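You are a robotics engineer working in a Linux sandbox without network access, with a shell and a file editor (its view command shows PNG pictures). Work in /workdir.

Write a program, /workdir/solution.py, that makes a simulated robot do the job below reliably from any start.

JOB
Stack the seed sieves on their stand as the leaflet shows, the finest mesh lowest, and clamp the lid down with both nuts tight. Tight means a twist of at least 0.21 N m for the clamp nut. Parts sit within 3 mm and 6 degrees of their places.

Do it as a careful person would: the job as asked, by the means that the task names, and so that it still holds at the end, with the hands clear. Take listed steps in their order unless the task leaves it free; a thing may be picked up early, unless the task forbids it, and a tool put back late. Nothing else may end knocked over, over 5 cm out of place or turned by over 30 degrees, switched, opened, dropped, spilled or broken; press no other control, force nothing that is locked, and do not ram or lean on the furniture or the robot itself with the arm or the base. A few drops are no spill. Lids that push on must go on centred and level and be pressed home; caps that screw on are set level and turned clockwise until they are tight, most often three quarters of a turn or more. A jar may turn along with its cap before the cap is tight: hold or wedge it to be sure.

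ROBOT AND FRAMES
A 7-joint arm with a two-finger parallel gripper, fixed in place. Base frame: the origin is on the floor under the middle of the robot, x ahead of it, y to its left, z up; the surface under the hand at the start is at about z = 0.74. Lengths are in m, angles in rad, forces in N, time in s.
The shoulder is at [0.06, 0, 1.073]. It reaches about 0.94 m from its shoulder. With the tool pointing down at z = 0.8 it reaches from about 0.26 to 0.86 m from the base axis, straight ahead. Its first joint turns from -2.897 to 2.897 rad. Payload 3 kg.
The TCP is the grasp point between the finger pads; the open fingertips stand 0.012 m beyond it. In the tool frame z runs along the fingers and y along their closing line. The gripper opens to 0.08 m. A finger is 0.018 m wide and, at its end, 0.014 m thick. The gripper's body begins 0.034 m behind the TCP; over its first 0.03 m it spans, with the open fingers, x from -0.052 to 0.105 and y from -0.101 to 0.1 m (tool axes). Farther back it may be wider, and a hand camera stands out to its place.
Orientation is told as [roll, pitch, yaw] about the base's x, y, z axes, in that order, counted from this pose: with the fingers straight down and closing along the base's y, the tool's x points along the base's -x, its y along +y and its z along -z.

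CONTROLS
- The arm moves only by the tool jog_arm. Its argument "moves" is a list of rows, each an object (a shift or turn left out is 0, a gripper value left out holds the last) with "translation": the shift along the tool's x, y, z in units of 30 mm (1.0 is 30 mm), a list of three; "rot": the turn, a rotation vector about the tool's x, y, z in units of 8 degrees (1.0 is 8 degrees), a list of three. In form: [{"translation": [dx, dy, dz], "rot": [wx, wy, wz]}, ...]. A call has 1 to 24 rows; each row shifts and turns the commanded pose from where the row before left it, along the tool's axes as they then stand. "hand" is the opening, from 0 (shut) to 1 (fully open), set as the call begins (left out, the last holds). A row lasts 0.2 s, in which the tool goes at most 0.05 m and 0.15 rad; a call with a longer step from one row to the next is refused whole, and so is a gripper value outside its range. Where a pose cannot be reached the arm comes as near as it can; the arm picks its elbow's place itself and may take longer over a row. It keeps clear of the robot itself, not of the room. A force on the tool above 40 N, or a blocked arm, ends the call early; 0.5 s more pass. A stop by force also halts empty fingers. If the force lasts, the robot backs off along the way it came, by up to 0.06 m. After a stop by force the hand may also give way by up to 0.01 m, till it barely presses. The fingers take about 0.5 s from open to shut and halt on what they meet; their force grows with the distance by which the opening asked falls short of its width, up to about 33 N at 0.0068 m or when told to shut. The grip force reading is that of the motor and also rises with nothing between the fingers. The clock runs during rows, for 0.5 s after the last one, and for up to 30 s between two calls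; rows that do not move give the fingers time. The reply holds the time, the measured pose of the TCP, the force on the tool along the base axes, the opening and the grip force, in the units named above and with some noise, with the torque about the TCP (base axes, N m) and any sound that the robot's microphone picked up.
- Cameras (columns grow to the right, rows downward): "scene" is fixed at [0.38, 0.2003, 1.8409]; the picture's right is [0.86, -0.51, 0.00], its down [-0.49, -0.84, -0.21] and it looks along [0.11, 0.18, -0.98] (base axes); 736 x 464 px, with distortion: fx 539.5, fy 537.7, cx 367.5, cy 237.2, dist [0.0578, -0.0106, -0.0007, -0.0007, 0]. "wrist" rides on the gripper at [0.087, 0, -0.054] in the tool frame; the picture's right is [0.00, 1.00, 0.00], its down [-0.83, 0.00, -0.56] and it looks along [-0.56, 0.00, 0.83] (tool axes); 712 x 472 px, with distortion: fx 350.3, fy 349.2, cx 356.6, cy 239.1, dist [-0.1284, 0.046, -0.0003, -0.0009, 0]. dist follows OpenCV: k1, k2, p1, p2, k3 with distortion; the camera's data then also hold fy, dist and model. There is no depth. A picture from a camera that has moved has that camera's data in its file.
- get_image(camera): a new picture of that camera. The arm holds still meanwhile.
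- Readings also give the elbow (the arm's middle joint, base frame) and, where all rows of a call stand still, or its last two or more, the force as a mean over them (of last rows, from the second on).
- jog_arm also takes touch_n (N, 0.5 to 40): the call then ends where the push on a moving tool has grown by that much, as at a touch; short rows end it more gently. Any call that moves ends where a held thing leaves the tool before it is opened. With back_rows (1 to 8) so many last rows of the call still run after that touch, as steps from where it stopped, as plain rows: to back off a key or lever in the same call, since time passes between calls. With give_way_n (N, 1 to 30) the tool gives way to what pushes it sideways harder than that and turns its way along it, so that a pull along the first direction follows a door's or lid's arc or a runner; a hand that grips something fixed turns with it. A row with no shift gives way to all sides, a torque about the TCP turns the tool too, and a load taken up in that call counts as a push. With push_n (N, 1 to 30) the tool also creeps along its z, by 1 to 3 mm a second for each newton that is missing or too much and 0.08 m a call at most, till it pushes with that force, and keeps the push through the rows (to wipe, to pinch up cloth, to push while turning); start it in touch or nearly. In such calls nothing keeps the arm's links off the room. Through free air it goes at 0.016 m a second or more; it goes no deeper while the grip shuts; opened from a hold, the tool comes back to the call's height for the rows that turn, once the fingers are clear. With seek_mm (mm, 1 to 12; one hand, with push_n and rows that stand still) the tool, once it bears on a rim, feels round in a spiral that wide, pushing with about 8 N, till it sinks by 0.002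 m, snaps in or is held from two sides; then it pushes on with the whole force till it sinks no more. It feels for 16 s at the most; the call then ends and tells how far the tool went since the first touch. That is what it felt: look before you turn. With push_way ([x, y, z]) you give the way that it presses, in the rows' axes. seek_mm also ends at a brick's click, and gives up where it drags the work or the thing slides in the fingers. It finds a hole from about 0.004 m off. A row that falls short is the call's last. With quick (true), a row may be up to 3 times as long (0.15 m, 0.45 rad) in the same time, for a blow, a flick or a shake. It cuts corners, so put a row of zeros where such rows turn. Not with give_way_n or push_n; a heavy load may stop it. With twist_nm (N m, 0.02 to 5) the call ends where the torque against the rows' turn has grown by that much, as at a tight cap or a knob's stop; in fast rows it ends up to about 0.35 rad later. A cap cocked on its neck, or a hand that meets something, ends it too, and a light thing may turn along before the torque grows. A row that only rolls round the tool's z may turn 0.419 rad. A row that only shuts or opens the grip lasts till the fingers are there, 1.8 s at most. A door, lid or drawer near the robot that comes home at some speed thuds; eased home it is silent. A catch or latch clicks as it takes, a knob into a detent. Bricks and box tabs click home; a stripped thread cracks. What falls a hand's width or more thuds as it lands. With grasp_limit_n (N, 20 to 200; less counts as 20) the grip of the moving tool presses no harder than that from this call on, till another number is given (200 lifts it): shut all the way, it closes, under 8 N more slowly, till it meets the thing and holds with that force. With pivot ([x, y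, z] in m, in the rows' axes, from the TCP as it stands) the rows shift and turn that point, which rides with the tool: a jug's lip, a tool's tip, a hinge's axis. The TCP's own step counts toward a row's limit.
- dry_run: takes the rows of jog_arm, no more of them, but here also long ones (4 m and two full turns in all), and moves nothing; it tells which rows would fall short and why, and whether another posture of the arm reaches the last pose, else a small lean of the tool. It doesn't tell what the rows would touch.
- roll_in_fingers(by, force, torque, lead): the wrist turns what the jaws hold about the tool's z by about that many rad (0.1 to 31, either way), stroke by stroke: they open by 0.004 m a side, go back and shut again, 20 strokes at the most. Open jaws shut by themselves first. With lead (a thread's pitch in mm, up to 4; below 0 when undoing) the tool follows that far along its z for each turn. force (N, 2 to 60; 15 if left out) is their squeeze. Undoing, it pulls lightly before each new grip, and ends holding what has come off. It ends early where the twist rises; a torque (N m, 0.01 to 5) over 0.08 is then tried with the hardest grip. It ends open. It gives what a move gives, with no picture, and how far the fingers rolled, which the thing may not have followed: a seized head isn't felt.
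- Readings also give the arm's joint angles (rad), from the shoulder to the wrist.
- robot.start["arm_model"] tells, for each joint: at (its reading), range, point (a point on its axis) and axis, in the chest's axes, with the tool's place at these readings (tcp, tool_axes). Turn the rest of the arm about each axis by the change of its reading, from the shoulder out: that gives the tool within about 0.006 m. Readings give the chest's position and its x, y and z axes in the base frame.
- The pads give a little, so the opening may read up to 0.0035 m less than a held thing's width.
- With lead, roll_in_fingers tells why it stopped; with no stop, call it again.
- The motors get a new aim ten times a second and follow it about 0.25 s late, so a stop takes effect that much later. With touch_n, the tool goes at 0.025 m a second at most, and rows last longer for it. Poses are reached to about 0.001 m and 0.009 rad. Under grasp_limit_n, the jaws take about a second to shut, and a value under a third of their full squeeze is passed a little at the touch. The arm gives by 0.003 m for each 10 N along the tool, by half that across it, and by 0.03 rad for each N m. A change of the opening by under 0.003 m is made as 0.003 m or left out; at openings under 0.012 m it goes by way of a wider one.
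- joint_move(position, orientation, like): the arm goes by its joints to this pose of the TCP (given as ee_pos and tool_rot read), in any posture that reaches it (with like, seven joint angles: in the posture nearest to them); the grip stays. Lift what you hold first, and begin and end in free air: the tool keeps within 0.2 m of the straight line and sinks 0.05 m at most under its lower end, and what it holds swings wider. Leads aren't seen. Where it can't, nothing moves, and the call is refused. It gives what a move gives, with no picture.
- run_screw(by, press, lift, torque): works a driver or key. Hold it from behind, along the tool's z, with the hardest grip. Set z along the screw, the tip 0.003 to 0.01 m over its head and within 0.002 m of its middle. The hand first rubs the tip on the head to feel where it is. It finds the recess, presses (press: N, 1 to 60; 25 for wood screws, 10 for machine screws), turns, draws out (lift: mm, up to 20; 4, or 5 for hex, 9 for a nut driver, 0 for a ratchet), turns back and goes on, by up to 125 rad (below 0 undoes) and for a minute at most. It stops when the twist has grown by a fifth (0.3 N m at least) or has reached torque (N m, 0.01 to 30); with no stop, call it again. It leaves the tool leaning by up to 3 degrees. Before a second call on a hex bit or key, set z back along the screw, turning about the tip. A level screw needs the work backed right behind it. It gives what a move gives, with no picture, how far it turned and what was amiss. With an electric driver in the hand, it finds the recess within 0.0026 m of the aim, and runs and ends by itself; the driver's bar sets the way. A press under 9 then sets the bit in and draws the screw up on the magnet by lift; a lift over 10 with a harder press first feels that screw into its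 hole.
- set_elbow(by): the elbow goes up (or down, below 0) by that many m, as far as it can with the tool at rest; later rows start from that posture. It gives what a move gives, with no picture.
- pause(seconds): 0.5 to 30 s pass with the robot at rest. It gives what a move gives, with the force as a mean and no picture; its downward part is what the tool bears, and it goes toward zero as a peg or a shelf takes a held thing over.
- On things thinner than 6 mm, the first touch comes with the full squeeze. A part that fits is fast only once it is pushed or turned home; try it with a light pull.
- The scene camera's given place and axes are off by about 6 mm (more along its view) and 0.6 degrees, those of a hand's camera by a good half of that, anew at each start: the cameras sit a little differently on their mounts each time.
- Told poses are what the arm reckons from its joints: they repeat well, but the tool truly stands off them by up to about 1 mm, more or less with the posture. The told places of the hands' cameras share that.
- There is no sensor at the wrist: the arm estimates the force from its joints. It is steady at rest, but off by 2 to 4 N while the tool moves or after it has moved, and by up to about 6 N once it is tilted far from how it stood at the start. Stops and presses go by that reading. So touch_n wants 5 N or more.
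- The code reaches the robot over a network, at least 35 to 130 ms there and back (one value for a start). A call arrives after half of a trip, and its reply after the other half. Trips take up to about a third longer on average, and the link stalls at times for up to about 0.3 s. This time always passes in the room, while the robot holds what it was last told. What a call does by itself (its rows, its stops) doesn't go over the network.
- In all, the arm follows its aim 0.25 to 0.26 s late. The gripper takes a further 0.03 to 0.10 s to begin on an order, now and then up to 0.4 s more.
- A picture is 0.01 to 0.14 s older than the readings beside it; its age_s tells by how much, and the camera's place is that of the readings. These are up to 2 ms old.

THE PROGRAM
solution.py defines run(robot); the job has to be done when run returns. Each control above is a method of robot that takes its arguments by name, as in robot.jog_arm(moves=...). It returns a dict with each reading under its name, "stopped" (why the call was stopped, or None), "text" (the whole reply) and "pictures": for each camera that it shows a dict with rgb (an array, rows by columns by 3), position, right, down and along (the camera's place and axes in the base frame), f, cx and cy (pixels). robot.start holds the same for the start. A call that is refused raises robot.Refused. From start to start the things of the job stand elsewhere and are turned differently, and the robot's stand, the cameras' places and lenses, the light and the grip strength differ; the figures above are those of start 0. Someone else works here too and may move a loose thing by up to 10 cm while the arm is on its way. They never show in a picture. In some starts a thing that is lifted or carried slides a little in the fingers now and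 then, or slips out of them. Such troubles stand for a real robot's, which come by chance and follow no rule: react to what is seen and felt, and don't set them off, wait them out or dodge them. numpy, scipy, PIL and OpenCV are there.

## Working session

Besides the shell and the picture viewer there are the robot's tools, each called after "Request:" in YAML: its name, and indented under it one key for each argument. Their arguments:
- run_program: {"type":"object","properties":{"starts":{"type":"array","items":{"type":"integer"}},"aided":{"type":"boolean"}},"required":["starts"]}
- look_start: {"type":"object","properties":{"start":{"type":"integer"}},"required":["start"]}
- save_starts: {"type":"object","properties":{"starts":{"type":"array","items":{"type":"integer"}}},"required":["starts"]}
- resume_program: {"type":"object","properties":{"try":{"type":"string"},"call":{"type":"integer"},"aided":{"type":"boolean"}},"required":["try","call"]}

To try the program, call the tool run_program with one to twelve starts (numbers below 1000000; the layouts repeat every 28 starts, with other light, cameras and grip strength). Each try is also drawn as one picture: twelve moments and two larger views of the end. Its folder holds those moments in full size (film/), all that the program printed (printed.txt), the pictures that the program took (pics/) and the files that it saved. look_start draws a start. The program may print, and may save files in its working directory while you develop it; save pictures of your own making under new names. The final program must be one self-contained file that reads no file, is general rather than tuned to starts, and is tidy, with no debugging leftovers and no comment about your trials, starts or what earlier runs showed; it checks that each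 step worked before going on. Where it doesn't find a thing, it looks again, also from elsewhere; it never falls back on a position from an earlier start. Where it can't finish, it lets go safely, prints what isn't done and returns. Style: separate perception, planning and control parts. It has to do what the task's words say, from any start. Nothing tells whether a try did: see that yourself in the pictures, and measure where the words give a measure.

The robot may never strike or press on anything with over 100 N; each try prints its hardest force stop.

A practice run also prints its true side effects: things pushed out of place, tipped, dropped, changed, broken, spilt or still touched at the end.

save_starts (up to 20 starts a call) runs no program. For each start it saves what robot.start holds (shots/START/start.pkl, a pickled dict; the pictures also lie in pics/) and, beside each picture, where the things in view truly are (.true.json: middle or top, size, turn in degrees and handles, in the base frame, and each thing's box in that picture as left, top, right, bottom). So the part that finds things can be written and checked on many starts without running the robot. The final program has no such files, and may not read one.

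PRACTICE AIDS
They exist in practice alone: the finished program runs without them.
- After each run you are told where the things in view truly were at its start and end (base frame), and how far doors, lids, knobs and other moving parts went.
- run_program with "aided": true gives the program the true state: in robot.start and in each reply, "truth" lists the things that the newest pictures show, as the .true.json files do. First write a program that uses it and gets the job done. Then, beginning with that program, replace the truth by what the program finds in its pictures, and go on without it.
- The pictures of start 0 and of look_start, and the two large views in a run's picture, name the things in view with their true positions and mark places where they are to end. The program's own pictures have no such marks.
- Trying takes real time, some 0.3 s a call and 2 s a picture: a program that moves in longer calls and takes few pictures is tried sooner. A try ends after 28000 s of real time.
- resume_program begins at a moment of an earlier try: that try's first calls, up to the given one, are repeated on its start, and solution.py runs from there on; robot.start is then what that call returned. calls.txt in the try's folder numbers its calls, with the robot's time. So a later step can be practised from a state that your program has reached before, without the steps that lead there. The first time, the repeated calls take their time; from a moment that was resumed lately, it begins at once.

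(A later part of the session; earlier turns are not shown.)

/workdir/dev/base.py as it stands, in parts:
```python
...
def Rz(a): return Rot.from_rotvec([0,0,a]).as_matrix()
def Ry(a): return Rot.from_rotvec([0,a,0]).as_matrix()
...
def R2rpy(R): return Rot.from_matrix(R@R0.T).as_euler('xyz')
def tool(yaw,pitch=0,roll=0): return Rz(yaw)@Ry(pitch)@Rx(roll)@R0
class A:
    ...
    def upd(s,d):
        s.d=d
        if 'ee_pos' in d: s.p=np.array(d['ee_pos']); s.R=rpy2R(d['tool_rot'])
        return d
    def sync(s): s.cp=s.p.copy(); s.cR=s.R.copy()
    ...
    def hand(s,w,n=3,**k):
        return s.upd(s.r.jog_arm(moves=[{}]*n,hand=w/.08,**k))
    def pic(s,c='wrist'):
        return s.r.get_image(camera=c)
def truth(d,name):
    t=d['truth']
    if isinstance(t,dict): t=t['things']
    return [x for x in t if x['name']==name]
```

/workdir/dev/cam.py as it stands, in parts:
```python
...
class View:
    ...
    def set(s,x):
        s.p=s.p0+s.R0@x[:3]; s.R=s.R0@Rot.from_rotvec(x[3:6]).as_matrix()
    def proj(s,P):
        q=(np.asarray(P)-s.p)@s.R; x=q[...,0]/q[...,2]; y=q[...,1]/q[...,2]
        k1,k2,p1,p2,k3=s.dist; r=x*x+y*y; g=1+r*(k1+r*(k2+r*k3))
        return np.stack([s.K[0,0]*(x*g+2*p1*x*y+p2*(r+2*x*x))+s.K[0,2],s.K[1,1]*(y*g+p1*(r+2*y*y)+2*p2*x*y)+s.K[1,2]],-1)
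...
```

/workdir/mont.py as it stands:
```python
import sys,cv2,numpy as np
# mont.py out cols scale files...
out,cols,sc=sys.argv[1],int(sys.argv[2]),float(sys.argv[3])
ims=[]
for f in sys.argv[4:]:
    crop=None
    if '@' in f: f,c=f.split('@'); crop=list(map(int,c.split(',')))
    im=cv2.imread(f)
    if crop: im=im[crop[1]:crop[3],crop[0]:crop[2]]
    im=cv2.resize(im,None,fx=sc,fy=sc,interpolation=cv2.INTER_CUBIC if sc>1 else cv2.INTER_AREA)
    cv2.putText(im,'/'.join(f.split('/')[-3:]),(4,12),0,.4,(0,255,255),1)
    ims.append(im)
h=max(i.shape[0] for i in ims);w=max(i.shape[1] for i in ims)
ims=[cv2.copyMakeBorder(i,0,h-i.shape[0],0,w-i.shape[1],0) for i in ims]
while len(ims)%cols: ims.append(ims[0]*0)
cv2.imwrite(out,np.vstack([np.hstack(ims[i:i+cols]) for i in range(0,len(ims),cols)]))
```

View /workdir/v/a.png

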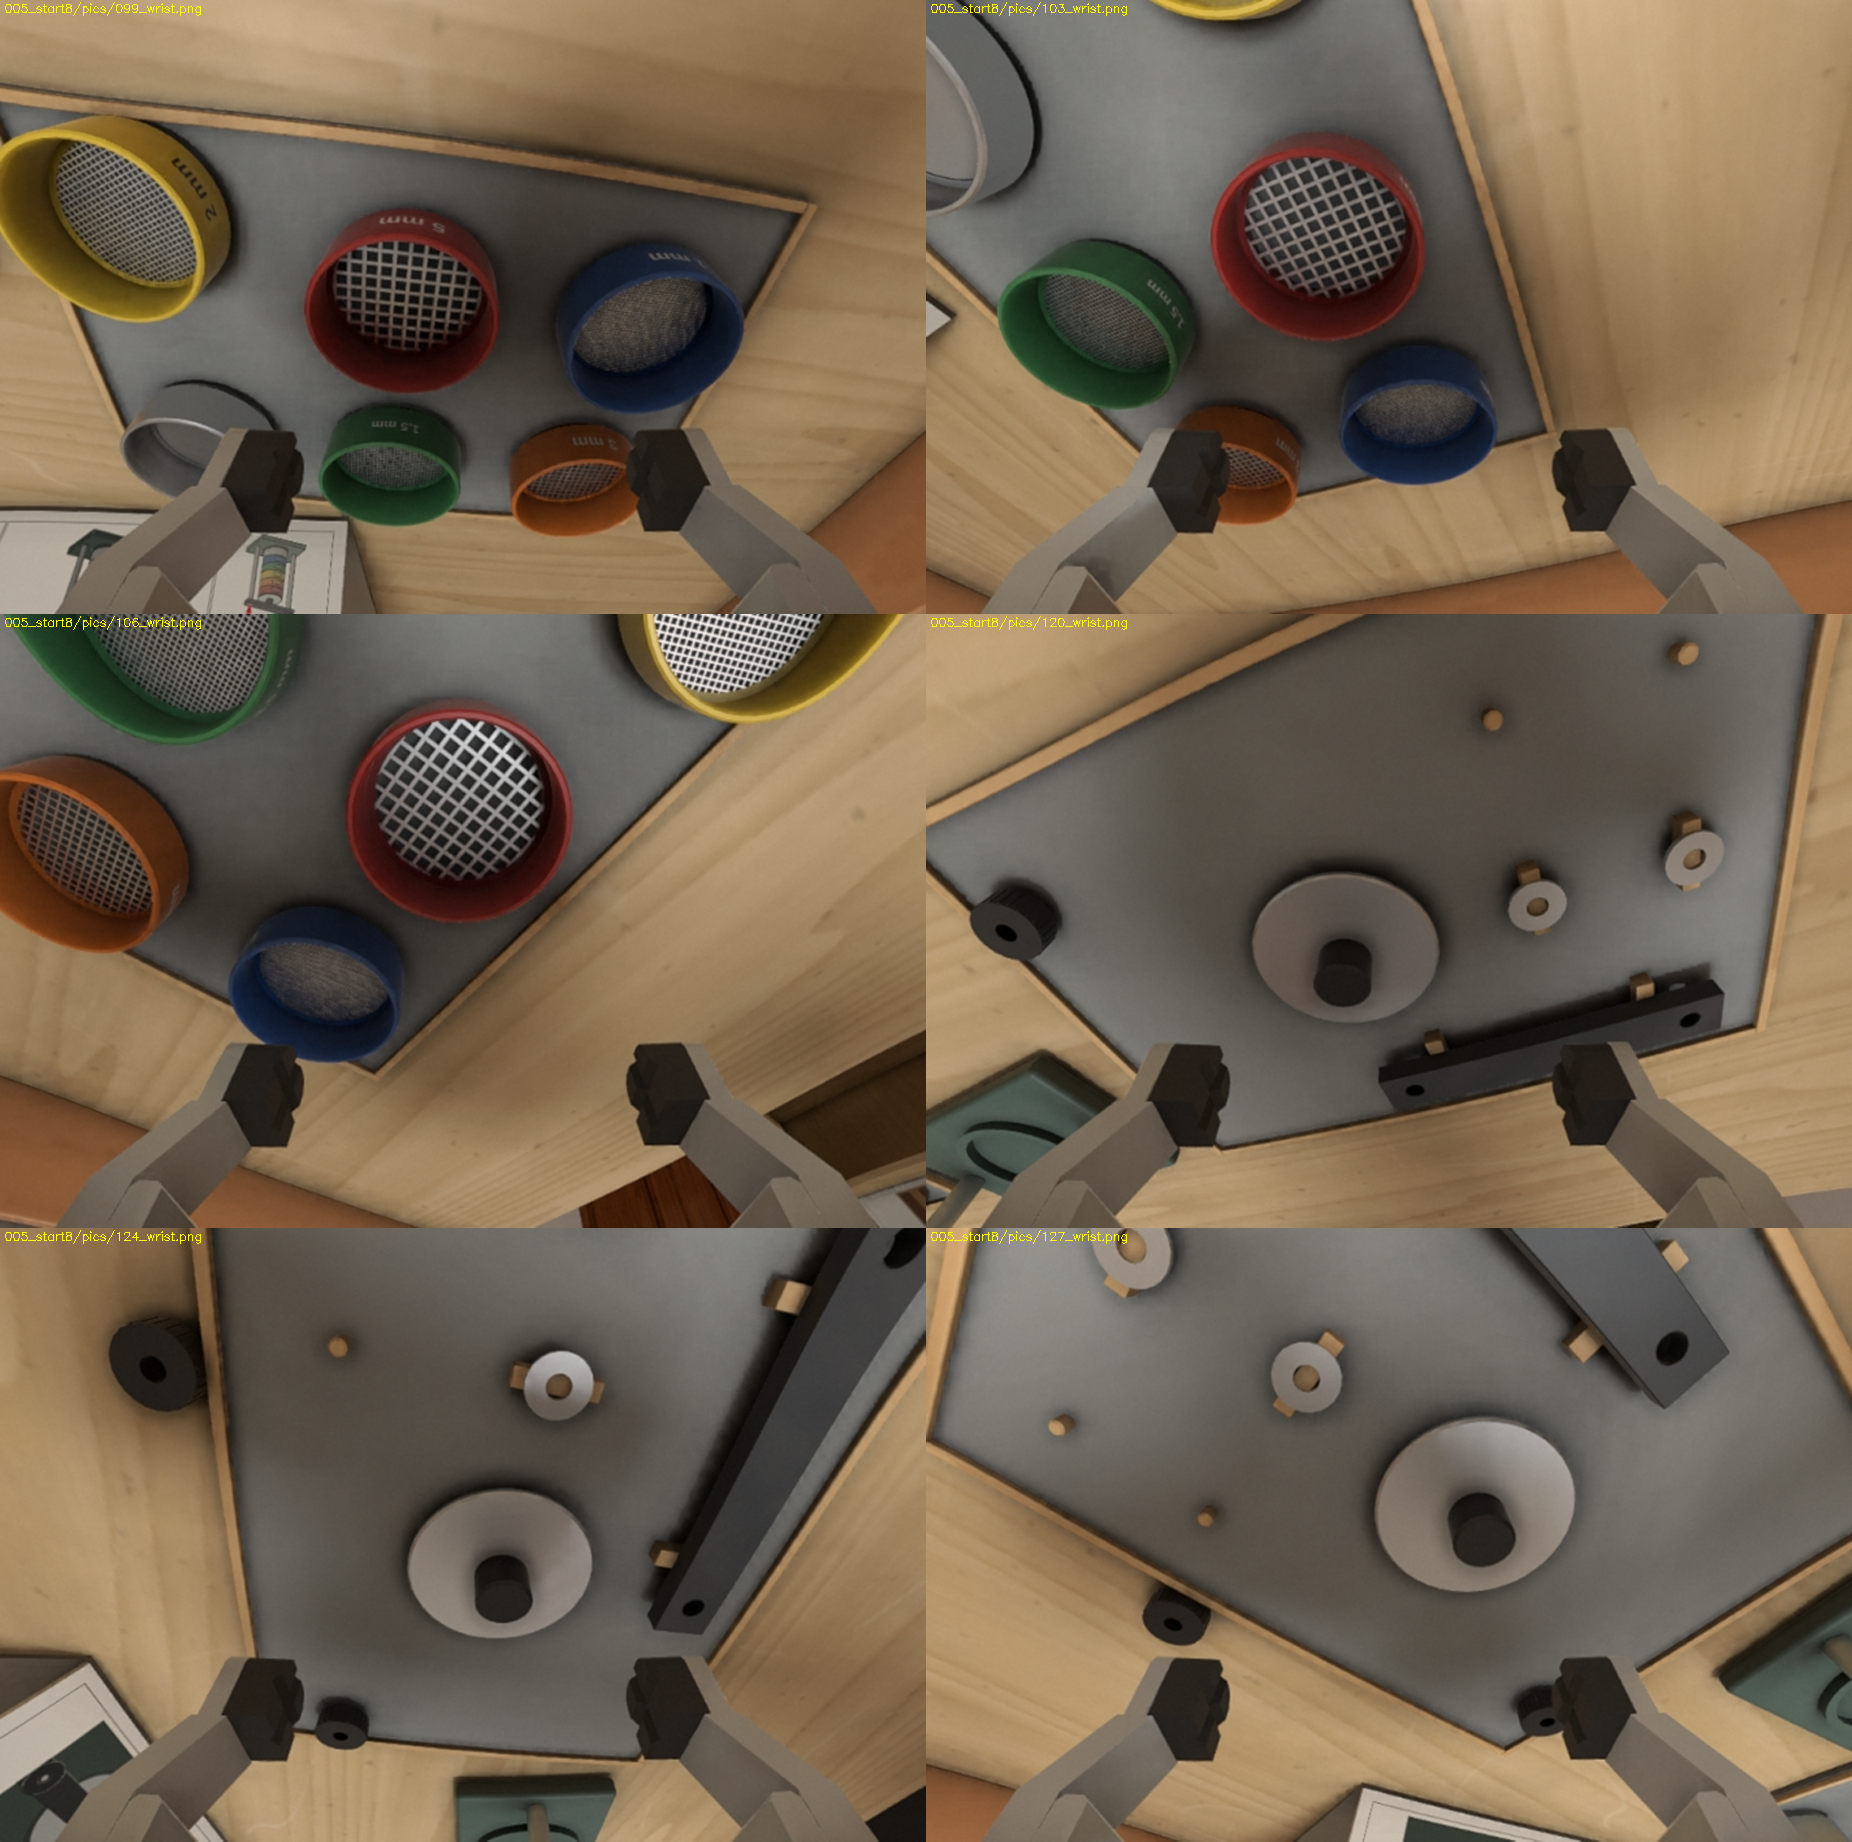

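View /workdir/v/b.png

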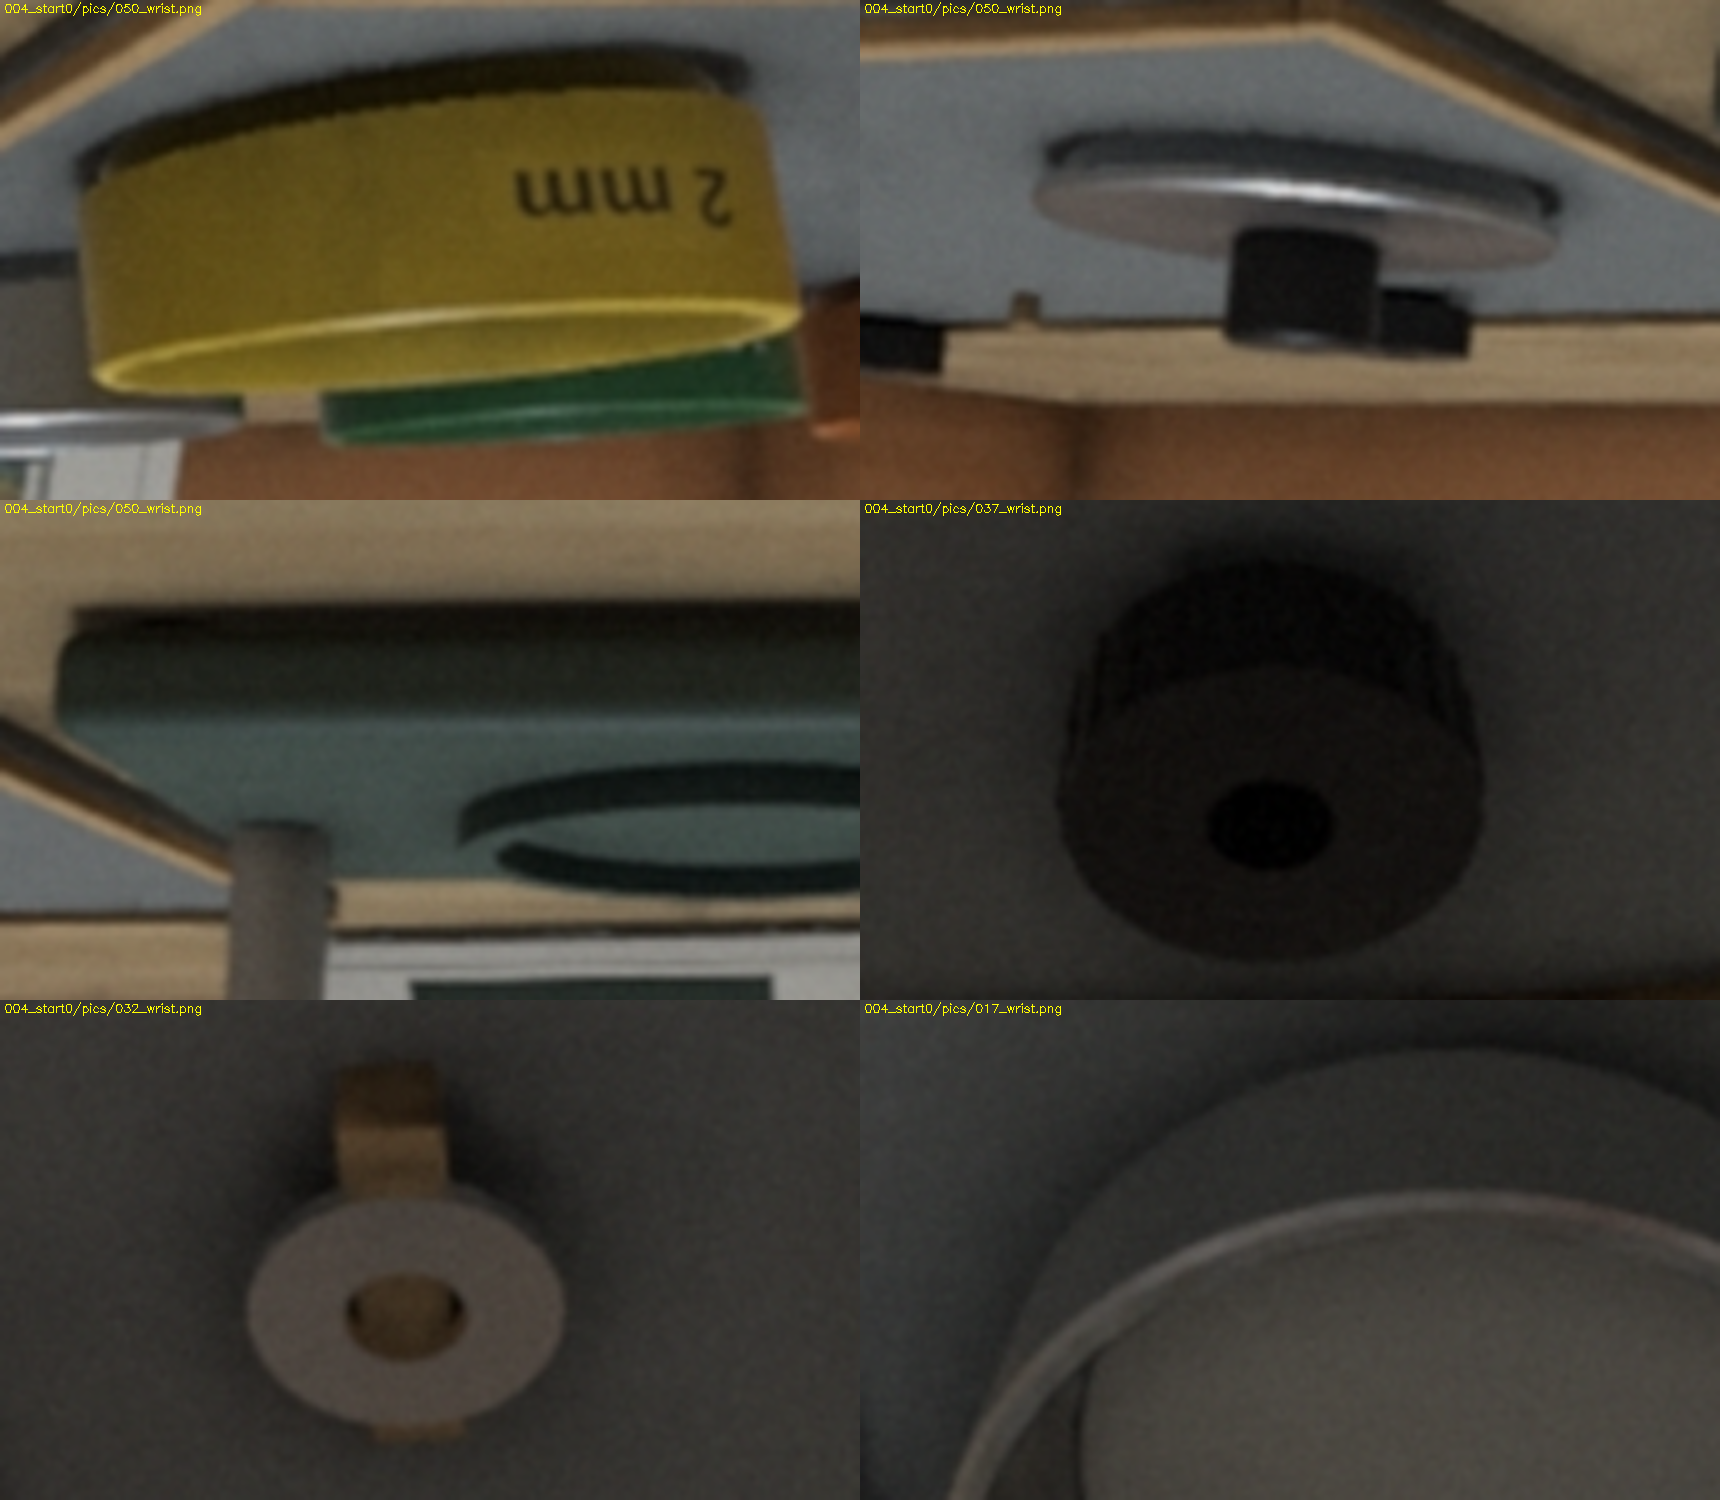

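```bash
cd /workdir/dev; cat > geo.py <<'E'
from cam import *
def arc(eye,r,z,part='all',c=(0,0),n=60,pol=0,trim=0.):
    e=eye[:2]-np.array(c); a0=np.arctan2(e[1],e[0]); h=np.arccos(min(1,r/np.hypot(*e)))
    lo,hi={'all':(0,2*np.pi),'near':(-h+trim,h-trim),'far':(h+trim,2*np.pi-h-trim)}[part]
    a=a0+lo+(hi-lo)*(np.arange(n)+.5)/n
    return np.column_stack([c[0]+r*np.cos(a),c[1]+r*np.sin(a),0*a+z,-np.sin(a),np.cos(a),0*a,0*a+pol])
def seg(a,b,n=20,pol=0):
    a=np.array(a,float);b=np.array(b,float);t=(np.arange(n)[:,None]+.5)/n
    return np.column_stack([a+t*(b-a),np.tile((b-a)/np.linalg.norm(b-a),(n,1)),np.full(n,pol)])
def sides(eye,r,z0,z1,c=(0,0),n=20,pol=0):
    e=eye[:2]-np.array(c); a0=np.arctan2(e[1],e[0]); h=np.arccos(min(1,r/np.hypot(*e)))
    o=[]
    for s,(u,v) in((1,(z0,z1)),(-1,(z1,z0))):
        x,y=c[0]+r*np.cos(a0+s*h),c[1]+r*np.sin(a0+s*h); o.append(seg([x,y,u],[x,y,v],n,pol))
    return np.vstack(o)
def pn(v,E):
    uv=v.proj(E[:,:3]); t=v.proj(E[:,:3]+1e-5*E[:,3:6])-uv; t/=np.linalg.norm(t,axis=1)[:,None]
    return uv,np.column_stack([-t[:,1],t[:,0]])
def search(v,E,r,mask=True):
    uv,n=pn(v,E); s=np.arange(-r-1,r+1.01,.25); t=np.column_stack([n[:,1],-n[:,0]])
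    if not hasattr(v,'f'): v.f=cv2.GaussianBlur(v.rgb.astype('f4'),(0,0),.6)
    pr=0
    for k in(-1.5,0,1.5):
        q=(uv[:,None]+k*t[:,None]+s[None,:,None]*n[:,None]).astype('f4'); pr=pr+cv2.remap(v.f,q[...,0],q[...,1],cv2.INTER_CUBIC)/3
    g=(pr[:,4:]-pr[:,:-4]); s=s[2:-2]
    m=np.where(E[:,6:7]==0,np.linalg.norm(g,axis=2)/3**.5,g.mean(2)*E[:,6:7])
    k=m.argmax(1); ok=(k>0)&(k<len(s)-1); k=k.clip(1,len(s)-2); i=np.arange(len(k))
    a,b,c=m[i,k-1],m[i,k],m[i,k+1]; o=s[k]+.25*.5*(a-c)/np.minimum(a-2*b+c,-1e-6)
    ok&=(b>2)&(uv>4).all(1)&(uv<[707,467]).all(1)&(((E[:,:3]-v.p)@v.R)[:,2]>.02)
    if mask: ok&=~((uv[:,1]>325)&((uv[:,0]<240)|(uv[:,0]>475)))
    return uv+o[:,None]*n,n,ok*np.minimum(b/6,1).clip(0)
def fit(V,model,par,free,rs=(5,3,2,1.5),mask=True,out=None,zoom=2):
    par=dict(par)
    for r in rs:
        O=[search(v,model(par,v),r,mask) for v in V]
        def res(x):
            p={**par,**dict(zip(free,x))}
            return np.concatenate([np.nan_to_num(w*((v.proj(model(p,v)[:,:3])-q)*n).sum(1))[w>0] for v,(q,n,w) in zip(V,O)])
        s=least_squares(res,[par[k] for k in free],loss='cauchy',f_scale=r/4,x_scale=1e-3)
        par.update(zip(free,s.x))
    print({k:round(float(par[k])*1e3,2) for k in free},'res',round(np.median(abs(s.fun)),3),len(s.fun))
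    if out:
        T=[]
        for v,(q,n,w) in zip(V,O):
            if (w>0).sum()<5: continue
            uv=v.proj(model(par,v)[:,:3]); lo=uv[w>0].min(0)-10; hi=uv[w>0].max(0)+10; k=480/(hi-lo).max()
            im=cv2.warpAffine(v.rgb[...,::-1],np.array([[k,0,-lo[0]*k],[0,k,-lo[1]*k]]),(480,480),flags=cv2.INTER_CUBIC)
            for u,ww in zip(((uv-lo)*k).clip(-999,9999),w): cv2.circle(im,(int(u[0]+.5),int(u[1]+.5)),1,(0,255,0) if ww>0 else (0,0,255),-1)
            T.append(im)
        T=T[:8]
        while len(T)%4: T.append(T[0]*0)
        cv2.imwrite(out,np.vstack([np.hstack(T[i:i+4]) for i in range(0,len(T),4)]))
    return par
E
cat > g1.py <<'E'
from geo import *
D=pickle.load(open('../runs/005_start8/log.pkl','rb'));L=D['log']
X=np.array([-0.9,1.18,-3.97,-0.03,4.49,3.32])*1e-3
def views(*tags):
    o=[]
    for e in L:
        if e['tag'] in tags: v=View(e['pic']); v.set(X); v.st=e['st']; o.append(v)
    return o
def stand(p,v):
    c=np.array([p['x'],p['y']]); d=np.array([np.cos(p['a']),np.sin(p['a'])]); e=v.p
    o=[arc(e,p['ri'],p['zr'],'all',c),arc(e,p['ro'],p['zr'],'all',c)]
    for s in(-1,1):
        q=c+s*p['h']*d
        o+=[sides(e,p['rp'],.77,.92,q,30),sides(e,p['rs'],.928,.95,q,10),arc(e,p['rt'],p['zt'],'all',q,16),arc(e,p['rp']-.001,p['zs'],'near',q,10)]
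    n=np.array([-d[1],d[0]])
    for s in(-1,1):
        if (e[:2]-c)@(s*n)<p['w']: o.append(seg([*(c+s*n*p['w']-.07*d),p['zb']],[*(c+s*n*p['w']+.07*d),p['zb']]))
        else: o.append(seg([9,9,0],[9,9,1]))
        if (e[:2]-c)@(s*d)<.07: o.append(seg([*(c+s*d*p['l']-.045*n),p['zb']],[*(c+s*d*p['l']+.045*n),p['zb']]))
        else: o.append(seg([9,9,0],[9,9,1]))
    return np.vstack(o)
p=dict(x=.598,y=.207,a=np.radians(-70),ri=.036,ro=.041,zr=.76,h=.068,rp=.007,rs=.004,rt=.003,zt=.953,zs=.925,w=.055,l=.08,zb=.754)
fit(views('stand','roll','pitch','side')[::-1],stand,p,list(p),out='../v/a.png',rs=(6,4,3,2,1.5))
def sieve(p,v):
    c=(p['x'],p['y']);e=v.p
    return np.vstack([arc(e,p['ro'],p['zt'],'far',c),arc(e,p['ri'],p['zt'],'near',c,30,trim=.3),arc(e,p['ro'],p['zb'],'near',c,30),arc(e,p['rm'],p['zm'],'far',c,30,trim=.5)])
for x,y in((.564,.489),(.672,.512),(.543,.592),(.694,.409)):
    p=dict(x=x,y=y,ro=.038,ri=.0355,zt=.775,zb=.75,rm=.031,zm=.752)
    fit(views('tray'),sieve,p,list(p),out='../v/b.png' if x==.543 else None)
def lid(p,v):
    c=(p['x'],p['y']);e=v.p
    return np.vstack([arc(e,p['ro'],p['zt'],'far',c),arc(e,p['ro'],p['zb'],'near',c,30),arc(e,p['rk'],p['zk'],'far',c,30),arc(e,p['rk'],p['zt'],'near',c,30),sides(e,p['rk'],p['zt'],p['zk'],c,8)])
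p=dict(x=.722,y=-.035,ro=.038,zt=.754,zb=.75,rk=.01,zk=.772);fit(views('tray2'),lid,p,list(p))
def wash(p,v):
    c=(p['x'],p['y']);e=v.p
    return np.vstack([arc(e,p['ro'],p['zt'],'all',c,pol=-1),arc(e,p['ri'],p['zt'],'all',c,30,pol=1)])
for x,y in((.734,-.112),(.745,-.171)):
    p=dict(x=x,y=y,ro=.011,zt=.755,ri=.0042);fit(views('tray2'),wash,p,list(p))
def nut(p,v):
    c=(p['x'],p['y']);e=v.p
    return np.vstack([arc(e,p['ro'],p['zt'],'far',c,pol=1),arc(e,p['ri'],p['zt'],'all',c,30,pol=1),arc(e,p['ro'],p['zb'],'near',c,pol=1)])
for x,y,z in((.859,-.076,.755),(.763,.095,.76)):
    p=dict(x=x,y=y,ro=.014,zt=z,ri=.004,zb=z-.015);fit(views('tray2','stand'),nut,p,list(p))
def bar(p,v):
    c=np.array([p['x'],p['y']]); d=np.array([np.cos(p['a']),np.sin(p['a'])]); e=v.p
    return np.vstack([arc(e,p['ri'],p['zt'],'all',c+s*p['h']*d,30,pol=1) for s in(-1,1)])
p=dict(x=.654,y=-.116,a=np.radians(-80),ri=.0045,zt=.763,h=.068);fit(views('tray2'),bar,p,list(p))
E
python3 g1.py
```

```text
{'x': 598.47, 'y': 206.77, 'a': -1218.78, 'ri': 34.65, 'ro': 34.65, 'zr': 761.9, 'h': 65.9, 'rp': 6.89, 'rs': 3.89, 'rt': 2.93, 'zt': 953.01, 'zs': 927.94, 'w': 54.59, 'l': 79.44, 'zb': 753.9} res 0.227 4236
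{'x': 564.35, 'y': 488.78, 'ro': 37.88, 'ri': 34.96, 'zt': 773.52, 'zb': 750.41, 'rm': 30.48, 'zm': 750.56} res 0.309 843
{'x': 671.79, 'y': 511.55, 'ro': 35.54, 'ri': 35.72, 'zt': 774.88, 'zb': 743.39, 'rm': 30.36, 'zm': 755.01} res 0.39 652
{'x': 542.7, 'y': 591.3, 'ro': 35.45, 'ri': 35.45, 'zt': 775.1, 'zb': 741.65, 'rm': 31.95, 'zm': 751.05} res 0.345 915
{'x': 692.4, 'y': 409.07, 'ro': 36.12, 'ri': 35.02, 'zt': 774.54, 'zb': 749.18, 'rm': 35.47, 'zm': 751.63} res 0.338 356
{'x': 722.21, 'y': -35.42, 'ro': 36.87, 'zt': 753.75, 'zb': 750.2, 'rk': 10.67, 'zk': 770.43} res 0.294 972
{'x': 733.99, 'y': -112.26, 'ro': 11.03, 'zt': 754.39, 'ri': 4.18} res 0.215 540
{'x': 744.63, 'y': -171.26, 'ro': 11.02, 'zt': 754.45, 'ri': 4.24} res 0.187 250
{'x': 858.3, 'y': -75.85, 'ro': 13.97, 'zt': 754.36, 'ri': 4.01, 'zb': 739.79} res 0.352 941
{'x': 762.98, 'y': 94.82, 'ro': 13.6, 'zt': 759.45, 'ri': 3.83, 'zb': 744.6} res 0.432 1023
{'x': 653.54, 'y': -116.71, 'a': -1393.31, 'ri': 4.65, 'zt': 762.41, 'h': 65.76} res 0.216 231
```

View /workdir/v/a.png

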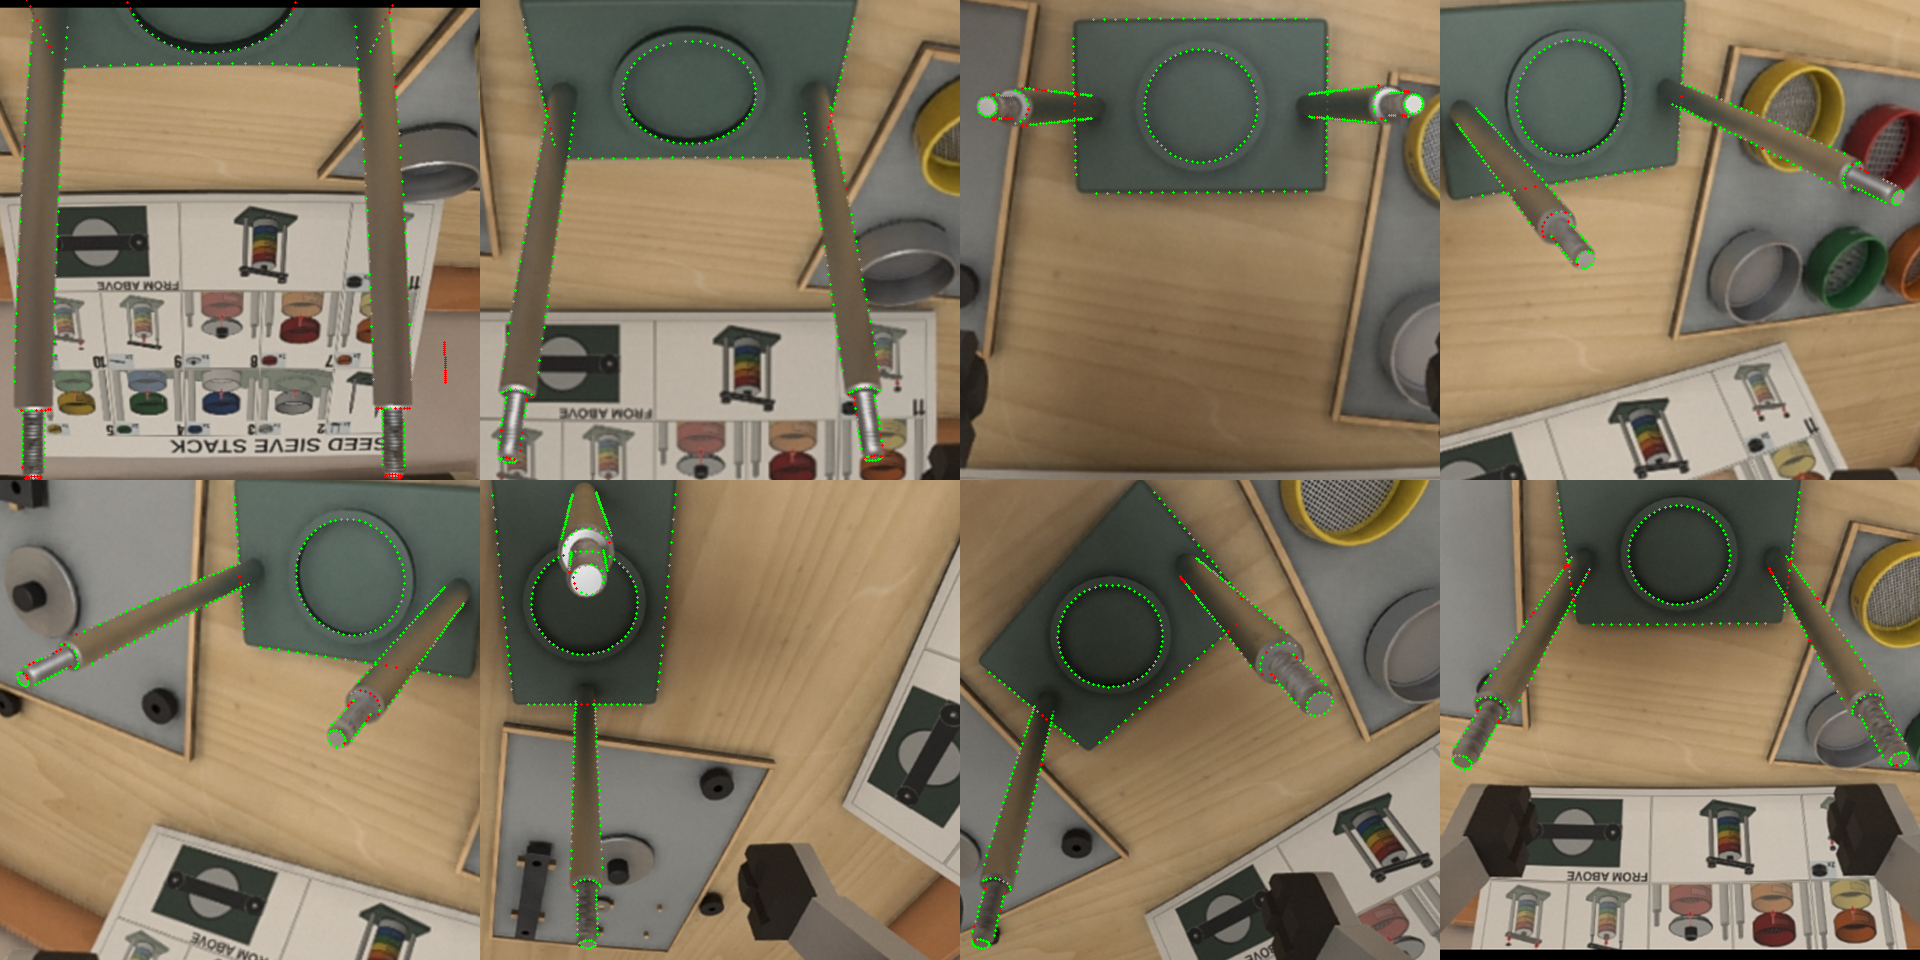

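```bash
cd /workdir; cat >> dev/base.py <<'E'
from scipy.optimize import least_squares
def fk(M,q):
    R=np.eye(3);t=np.zeros(3)
    for a,p,d in zip(np.array(M['axis']),np.array(M['point']),q-np.array(M['at'])):
        Q=Rot.from_rotvec(a*d).as_matrix(); t=t+R@(p-Q@p); R=R@Q
    return R@M['tcp']+t+[0,0,1.073],R@np.array(M['tool_axes']).T
def ik(M,p,R):
    az=np.arctan2(p[1],p[0]-.06); y=np.arctan2(-R[1,0],-R[0,0]); j7=(az-y+.785+np.pi)%(2*np.pi)-np.pi-.785
    def f(x):
        a,b=fk(M,np.insert(x,2,0)); return np.r_[a-p,.2*Rot.from_matrix(b@R.T).as_rotvec()]
    r=least_squares(f,[az,.3,1.9,0,.9,j7]); return np.insert(r.x,2,0)
def short(d): return ' '.join(f"{k}={d[k]}" for k in('time','ee_pos','tool_rot','ft_force','torque','width','grasp_force','stopped') if k in d)+' '+' | '.join(l for l in d['text'].split('\n') if l.split(':')[0] not in('time','ee_pos','tool_rot','ft_force','torque','width','grasp_force','joint angles','elbow','chest position','chest axes',"joints allow a turn about the tool's z of"))
class B(A):
    def go(s,p,R=None,step=.045,**k):
        R=s.cR if R is None else R
        s.sync(); d=A.go(s,p,R,step,**k); s.cR=R; return d
    def jm(s,p,R):
        p=np.array(p,float);q=ik(s.r.start['arm_model'],p,R)
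        d=s.upd(s.r.joint_move(position=p.tolist(),orientation=R2rpy(R).tolist(),like=q.tolist())); s.cR=R
        print('jm',q.round(2),d['joint angles'],d['time']); return d
    def fine(s,p,R=None):
        for i in range(4):
            s.go(p,R); e=s.p-p; print('   err',(e*1e3).round(2),(Rot.from_matrix(s.R@s.cR.T).as_rotvec()*1e3).round(1))
            if np.linalg.norm(e)<.00025: break
E
cat > dev/e3.py <<'E'
def run(robot):
    a=B(robot)
    c=np.array([.59847,.20677,0]); F=-1.21878+np.pi/2; Z=np.array([0,0,1.])
    f=Rz(F)[:,0]
    for i,nm in enumerate(('catch pan','blue sieve','green sieve','yellow sieve','orange sieve','red sieve')):
        t=np.array(truth(robot.start,nm)[0]['centre']); t[2]=0
        az=np.arctan2(t[1],t[0]-.06); 
        g=az+(.5 if nm=='yellow sieve' else 0)
        tilt=.17 if nm=='orange sieve' else 0
        R=Rz(az)@Ry(-tilt)@Rz(-az)@tool(g+np.pi/2); p=t-Rz(g)[:,0]*.0365
        a.jm(p+Z*1.0-Rz(az)[:,0]*.03,R)
        a.go(p+Z*.81,R,hand=.02/.08); a.fine(p+Z*.80,R); d=a.pic(); print(truth(d,nm))
        print(nm,'down',short(a.go(p+Z*.767,R,touch_n=8)))
        print('shut',short(a.hand(0,4))); a.pic()
        print('up',short(a.go(p+Z*.82,R))); d=a.pic(); print(truth(d,nm))
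        R=tool(F+np.pi/2-.15); p=c-Rz(F-.15)[:,0]*.0365
        z=.786+.024*i-.008
        a.go(p-f*.13+Z*max(.82,z+.03)+Rz(F)[:,1]*.15,R)
        a.go(p-f*.13+Z*max(.82,z+.03),R)
        print('in',short(a.go(p+Z*(z+.03),R,touch_n=10)))
        a.fine(p+Z*(z+.02),R); d=a.pic(); print(truth(d,nm))
        print('set',short(a.go(p+Z*(z-.004),R,step=.003,touch_n=6)))
        print('pause',short(a.upd(robot.pause(seconds=.5))))
        print('open',short(a.hand(.016,3))); d=a.pic(); print(truth(d,nm),truth(d,'sieve stand'))
        a.go(p+Z*(z+.05)); a.pic()
        a.go(p+Z*1.0)
E
cat dev/base.py dev/e3.py > solution.py
```

```text
(no output)
```

Request:
run_program:
  starts: [8]
  aided: true

```text
start 8: the program ran to its end; ended at 186 s after 162 calls; force stops 3, the hardest at 58 N; side effects: sv yellow on the floor; picture: runs/006_start8/film.png
truly, at the start (base frame, m): sieve stand middle [0.598, 0.207, 0.846], turned -70.0 degrees; catch pan middle [0.694, 0.409, 0.76], turned -78.0 degrees; blue sieve middle [0.543, 0.592, 0.76], turned -78.0 degrees; green sieve middle [0.672, 0.512, 0.76], turned -78.0 degrees; yellow sieve middle [0.565, 0.375, 0.76], turned 41.0 degrees; orange sieve middle [0.65, 0.614, 0.76], turned -78.0 degrees; red sieve middle [0.564, 0.489, 0.76], turned -78.0 degrees; sieve lid middle [0.722, -0.035, 0.758], turned -7.0 degrees; clamp bar middle [0.654, -0.116, 0.758], turned -80.0 degrees; steel washer middle [0.734, -0.112, 0.754], turned -80.0 degrees; steel washer middle [0.745, -0.171, 0.754], turned -80.0 degrees; clamp nut middle [0.859, -0.076, 0.747], turned -71.0 degrees; clamp nut middle [0.763, 0.095, 0.752], turned -157.0 degrees
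truly, at the end (base frame, m): 
[-1.3, 0.7, 1.8] torque=[-0.12, -0.09, 0.02] width=0.0163 grasp_force=0.5 stopped=None mean force: [-1.36, 0.6, 2.02] | stops so far: 3, the hardest at 58 N
[{'name': 'orange sieve', 'centre': [0.594, 0.206, 0.885], 'size': [0.077, 0.077, 0.03], 'yaw': -112.0, 'tilt': 11, 'foot_top_z': [0.861, 0.909]}] [{'name': 'sieve stand', 'centre': [0.533, 0.205, 0.77], 'size': [0.16, 0.11, 0.213], 'yaw': -88.0, 'tilt': 105, 'foot_top_z': [0.69, 0.85]}]
jm [ 0.77  0.33  0.    1.81 -0.    1.   -1.57] [0.805, 0.328, -0.035, 1.817, 0.007, 0.997, -1.576] 156.2
   err [ 0.4  -0.08  0.3 ] [-0.6  5.  -1.1]
   err [ 0.1  -0.18  0.2 ] [-0.8 -4.9 -1.1]
   err [-0.    0.82 -0.9 ] [-0.8 -4.9  0.9]
   err [ 0.3  -0.18  0.4 ] [9.2 3.4 0.9]
[]
red sieve down time=162.8 ee_pos=[0.5376, 0.4633, 0.7673] tool_rot=[0.004, -0.004, 2.342] ft_force=[-1.9, -0.3, 1.9] torque=[0.18, -0.2, 0.07] width=0.0204 grasp_force=0.0 stopped=None stops so far: 3, the hardest at 58 N
shut time=164.4 ee_pos=[0.5377, 0.4634, 0.7677] tool_rot=[0.002, -0.004, 2.341] ft_force=[-1.3, 0.7, 2.8] torque=[0.12, -0.23, -0.01] width=0.0034 grasp_force=24.1 stopped=None mean force: [-1.37, 0.55, 2.27] | stops so far: 3, the hardest at 58 N
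up time=165.4 ee_pos=[0.5368, 0.4639, 0.8191] tool_rot=[0.002, 0.004, 2.342] ft_force=[-1.1, 0.2, 0.4] torque=[-0.08, -0.09, -0.09] width=0.0034 grasp_force=23.9 stopped=None stops so far: 3, the hardest at 58 N
[]
in time=176.0 ee_pos=[0.5629, 0.1994, 0.9286] tool_rot=[-0.002, 0.002, 1.771] ft_force=[-1.8, 1.1, 0.5] torque=[-0.28, 0.06, -0.12] width=0.0034 grasp_force=23.6 stopped=None stops so far: 3, the hardest at 58 N
   err [ 0.49 -1.05  0.1 ] [-1.6 -2.4 -1.8]
   err [-0.71 -0.05 -0.3 ] [-1.8  8.8  7.2]
   err [-0.01  0.25 -0.3 ] [ 7.3 -0.6 -0.8]
   err [0.19 0.55 0.8 ] [-2.  -0.4  1.2]
[]
set time=181.6 ee_pos=[0.5632, 0.199, 0.8931] tool_rot=[0.0, 0.002, 1.772] ft_force=[-0.1, 0.1, 1.9] torque=[0.1, -0.01, -0.17] width=0.0034 grasp_force=24.2 stopped=None stops so far: 3, the hardest at 58 N
pause time=182.6 ee_pos=[0.5632, 0.1991, 0.8933] tool_rot=[0.0, 0.002, 1.772] ft_force=[-0.2, 0.1, 2.0] torque=[0.1, -0.01, -0.17] width=0.0034 grasp_force=23.7 stopped=None mean force: [-0.08, 0.12, 1.97] | stops so far: 3, the hardest at 58 N
open time=184.0 ee_pos=[0.5632, 0.1991, 0.8933] tool_rot=[0.0, 0.002, 1.772] ft_force=[-0.1, 0.2, 2.4] torque=[0.1, 0.0, -0.17] width=0.0167 grasp_force=0.0 stopped=None mean force: [-0.07, 0.12, 2.27] | stops so far: 3, the hardest at 58 N
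[] []
```

```bash
cd /workdir; R=$(ls -d runs/* | tail -1); echo $R; cut -c1-330 $R/printed.txt | head -60
```

```text
runs/006_start8
jm [ 0.57  0.49  0.    1.56 -0.    1.09 -1.57] [0.55, 0.492, 0.028, 1.559, -0.016, 1.094, -1.564] 4.5
   err [ 0.07 -0.51  0.1 ] [2.5 1.6 1.3]
   err [ 0.07  0.59 -0.3 ] [-6.1  2.  -0.7]
   err [-0.43 -0.31  0.3 ] [3.4 2.2 0.3]
   err [-0.73 -0.51  0.1 ] [ 3.8 -5.9 -0.7]
[{'name': 'catch pan', 'centre': [0.694, 0.409, 0.76], 'size': [0.077, 0.077, 0.03], 'yaw': -78.0, 'tilt': 0, 'foot_top_z': [0.745, 0.775]}]
catch pan down time=11.4 ee_pos=[0.6641, 0.3893, 0.7674] tool_rot=[0.003, 0.004, 2.143] ft_force=[-0.3, 0.4, 1.0] torque=[-0.14, 0.03, -0.03] width=0.0201 grasp_force=0.0 stopped=None 
shut time=12.9 ee_pos=[0.664, 0.3895, 0.7677] tool_rot=[0.0, 0.003, 2.147] ft_force=[-0.6, 1.0, 2.3] torque=[-0.06, -0.07, -0.01] width=0.0041 grasp_force=24.1 stopped=None mean force: [-0.4, 0.76, 2.01]
up time=14.0 ee_pos=[0.663, 0.3893, 0.819] tool_rot=[0.009, 0.0, 2.136] ft_force=[-0.5, 0.3, 0.0] torque=[0.09, 0.05, -0.01] width=0.0041 grasp_force=23.6 stopped=None 
[{'name': 'catch pan', 'centre': [0.693, 0.409, 0.811], 'size': [0.077, 0.077, 0.03], 'yaw': -79.0, 'tilt': 1, 'foot_top_z': [0.795, 0.827]}]
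STOP time: 22.7
ee_pos: [0.5409, 0.1916, 0.8146]
tool_rot: [-0.021, -0.005, 1.763]
ft_force: [-4.0, 1.1, 3.4]
torque: [0.17, -0.34, -0.08]
width: 0.0041
grasp_force: 23.6
joint angles: [0.471, 0.379, -0.082, 2.342, 0.082, 0.4, -1.443]
elbow: [0.2349, 0.0821, 1.336]
joints allow a turn about the tool's z of: [4.189, -2.967]
chest position: [-0.0001, 0.0002, 1.0729]
chest axes: [[1.0, 0.0, 0.0001], [0.0, 1.0, 0.0], [-0.0001, 0.0, 1.0]]
stopped in row 3: the force on the tool changed by as much as was asked; the commanded pose now lies on the row's line, as far along as the tool got
in time=22.7 ee_pos=[0.5409, 0.1916, 0.8146] tool_rot=[-0.021, -0.005, 1.763] ft_force=[-4.0, 1.1, 3.4] torque=[0.17, -0.34, -0.08] width=0.0041 grasp_force=23.6 stopped=stopped in row 3: the force on the tool changed by as much as was asked; the commanded pose now lies on the row's line, as far along as the tool got stopped in 
STOP time: 23.6
ee_pos: [0.5473, 0.1926, 0.8138]
tool_rot: [-0.026, -0.007, 1.761]
ft_force: [-6.3, 0.0, 4.3]
torque: [-0.11, -0.34, 0.03]
width: 0.0041
grasp_force: 24.5
joint angles: [0.466, 0.393, -0.082, 2.325, 0.082, 0.4, -1.445]
elbow: [0.2391, 0.083, 1.3339]
joints allow a turn about the tool's z of: [4.189, -2.967]
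chest position: [-0.0002, 0.0001, 1.0729]
chest axes: [[1.0, 0.0, 0.0002], [0.0, 1.0, 0.0001], [-0.0002, -0.0001, 1.0]]
stops so far: 1, the hardest at 40 N
stopped in row 1: the force on the tool passed its limit at 40 N (the readings are from after the stop); the commanded pose is now the measured one
   err [-15.41  -6.85  15.8 ] [ 11.9 -24.1 -11.9]
STOP time: 24.7
ee_pos: [0.5648, 0.1998, 0.8117]
tool_rot: [-0.056, -0.005, 1.765]
ft_force: [-7.5, -0.4, 6.6]
torque: [0.05, -0.26, -0.04]
width: 0.0041
grasp_force: 23.7
joint angles: [0.466, 0.431, -0.08, 2.274, 0.075, 0.384, -1.438]
elbow: [0.2481, 0.0868, 1.326]
joints allow a turn about the tool's z of: [4.189, -2.967]
chest position: [-0.0003, 0.0001, 1.0729]
chest axes: [[1.0, 0.0, 0.0004], [0.0, 1.0, 0.0001], [-0.0004, -0.0001, 1.0]]
stops so far: 2, the hardest at 40 N
stopped in row 1: the force on the tool passed its limit at 40 N (the readings are from after the stop); the commanded pose is now the measured one
   err [ 2.09  0.35 13.7 ] [ 15.9 -53.9  -8. ]
   err [ 2.29  0.55 13.2 ] [ 14.9 -59.2  -9.9]
STOP time: 26.3
ee_pos: [0.565, 0.1995, 0.8119]
tool_rot: [-0.056, -0.007, 1.765]
ft_force: [-6.5, -0.5, 2.5]
torque: [0.06, -0.23, -0.08]
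```

```bash
cd /workdir; R=runs/006_start8; ls $R/pics/*.png | head -12;  python3 mont.py v/a.png 3 .9 $(ls $R/pics/*wrist.png | sed -n 2,7p) $(ls $R/film/* | sed -n 2,4p); sed -n 60,110p $R/printed.txt | cut -c1-300 | grep name
```

```text
runs/006_start8/pics/000_scene.png
runs/006_start8/pics/000_wrist.png
runs/006_start8/pics/008_wrist.png
runs/006_start8/pics/012_wrist.png
runs/006_start8/pics/014_wrist.png
runs/006_start8/pics/024_wrist.png
runs/006_start8/pics/029_wrist.png
runs/006_start8/pics/031_wrist.png
runs/006_start8/pics/041_wrist.png
runs/006_start8/pics/044_wrist.png
runs/006_start8/pics/047_wrist.png
runs/006_start8/pics/056_wrist.png
[{'name': 'catch pan', 'centre': [0.601, 0.206, 0.806], 'size': [0.077, 0.077, 0.03], 'yaw': -100.0, 'tilt': 2, 'foot_top_z': [0.789, 0.822]}]
[{'name': 'catch pan', 'centre': [0.574, 0.205, 0.755], 'size': [0.077, 0.077, 0.03], 'yaw': -102.0, 'tilt': 0, 'foot_top_z': [0.74, 0.77]}] [{'name': 'sieve stand', 'centre': [0.537, 0.205, 0.77], 'size': [0.16, 0.11, 0.213], 'yaw': -88.0, 'tilt': 105, 'foot_top_z': [0.69, 0.85]}]
[{'name': 'blue sieve', 'centre': [0.543, 0.592, 0.76], 'size': [0.077, 0.077, 0.03], 'yaw': -78.0, 'tilt': 0, 'foot_top_z': [0.745, 0.775]}]
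[{'name': 'blue sieve', 'centre': [0.543, 0.591, 0.812], 'size': [0.077, 0.077, 0.03], 'yaw': -78.0, 'tilt': 1, 'foot_top_z': [0.796, 0.828]}]
[{'name': 'blue sieve', 'centre': [0.598, 0.207, 0.815], 'size': [0.077, 0.077, 0.03], 'yaw': -117.0, 'tilt': 1, 'foot_top_z': [0.799, 0.83]}]
```

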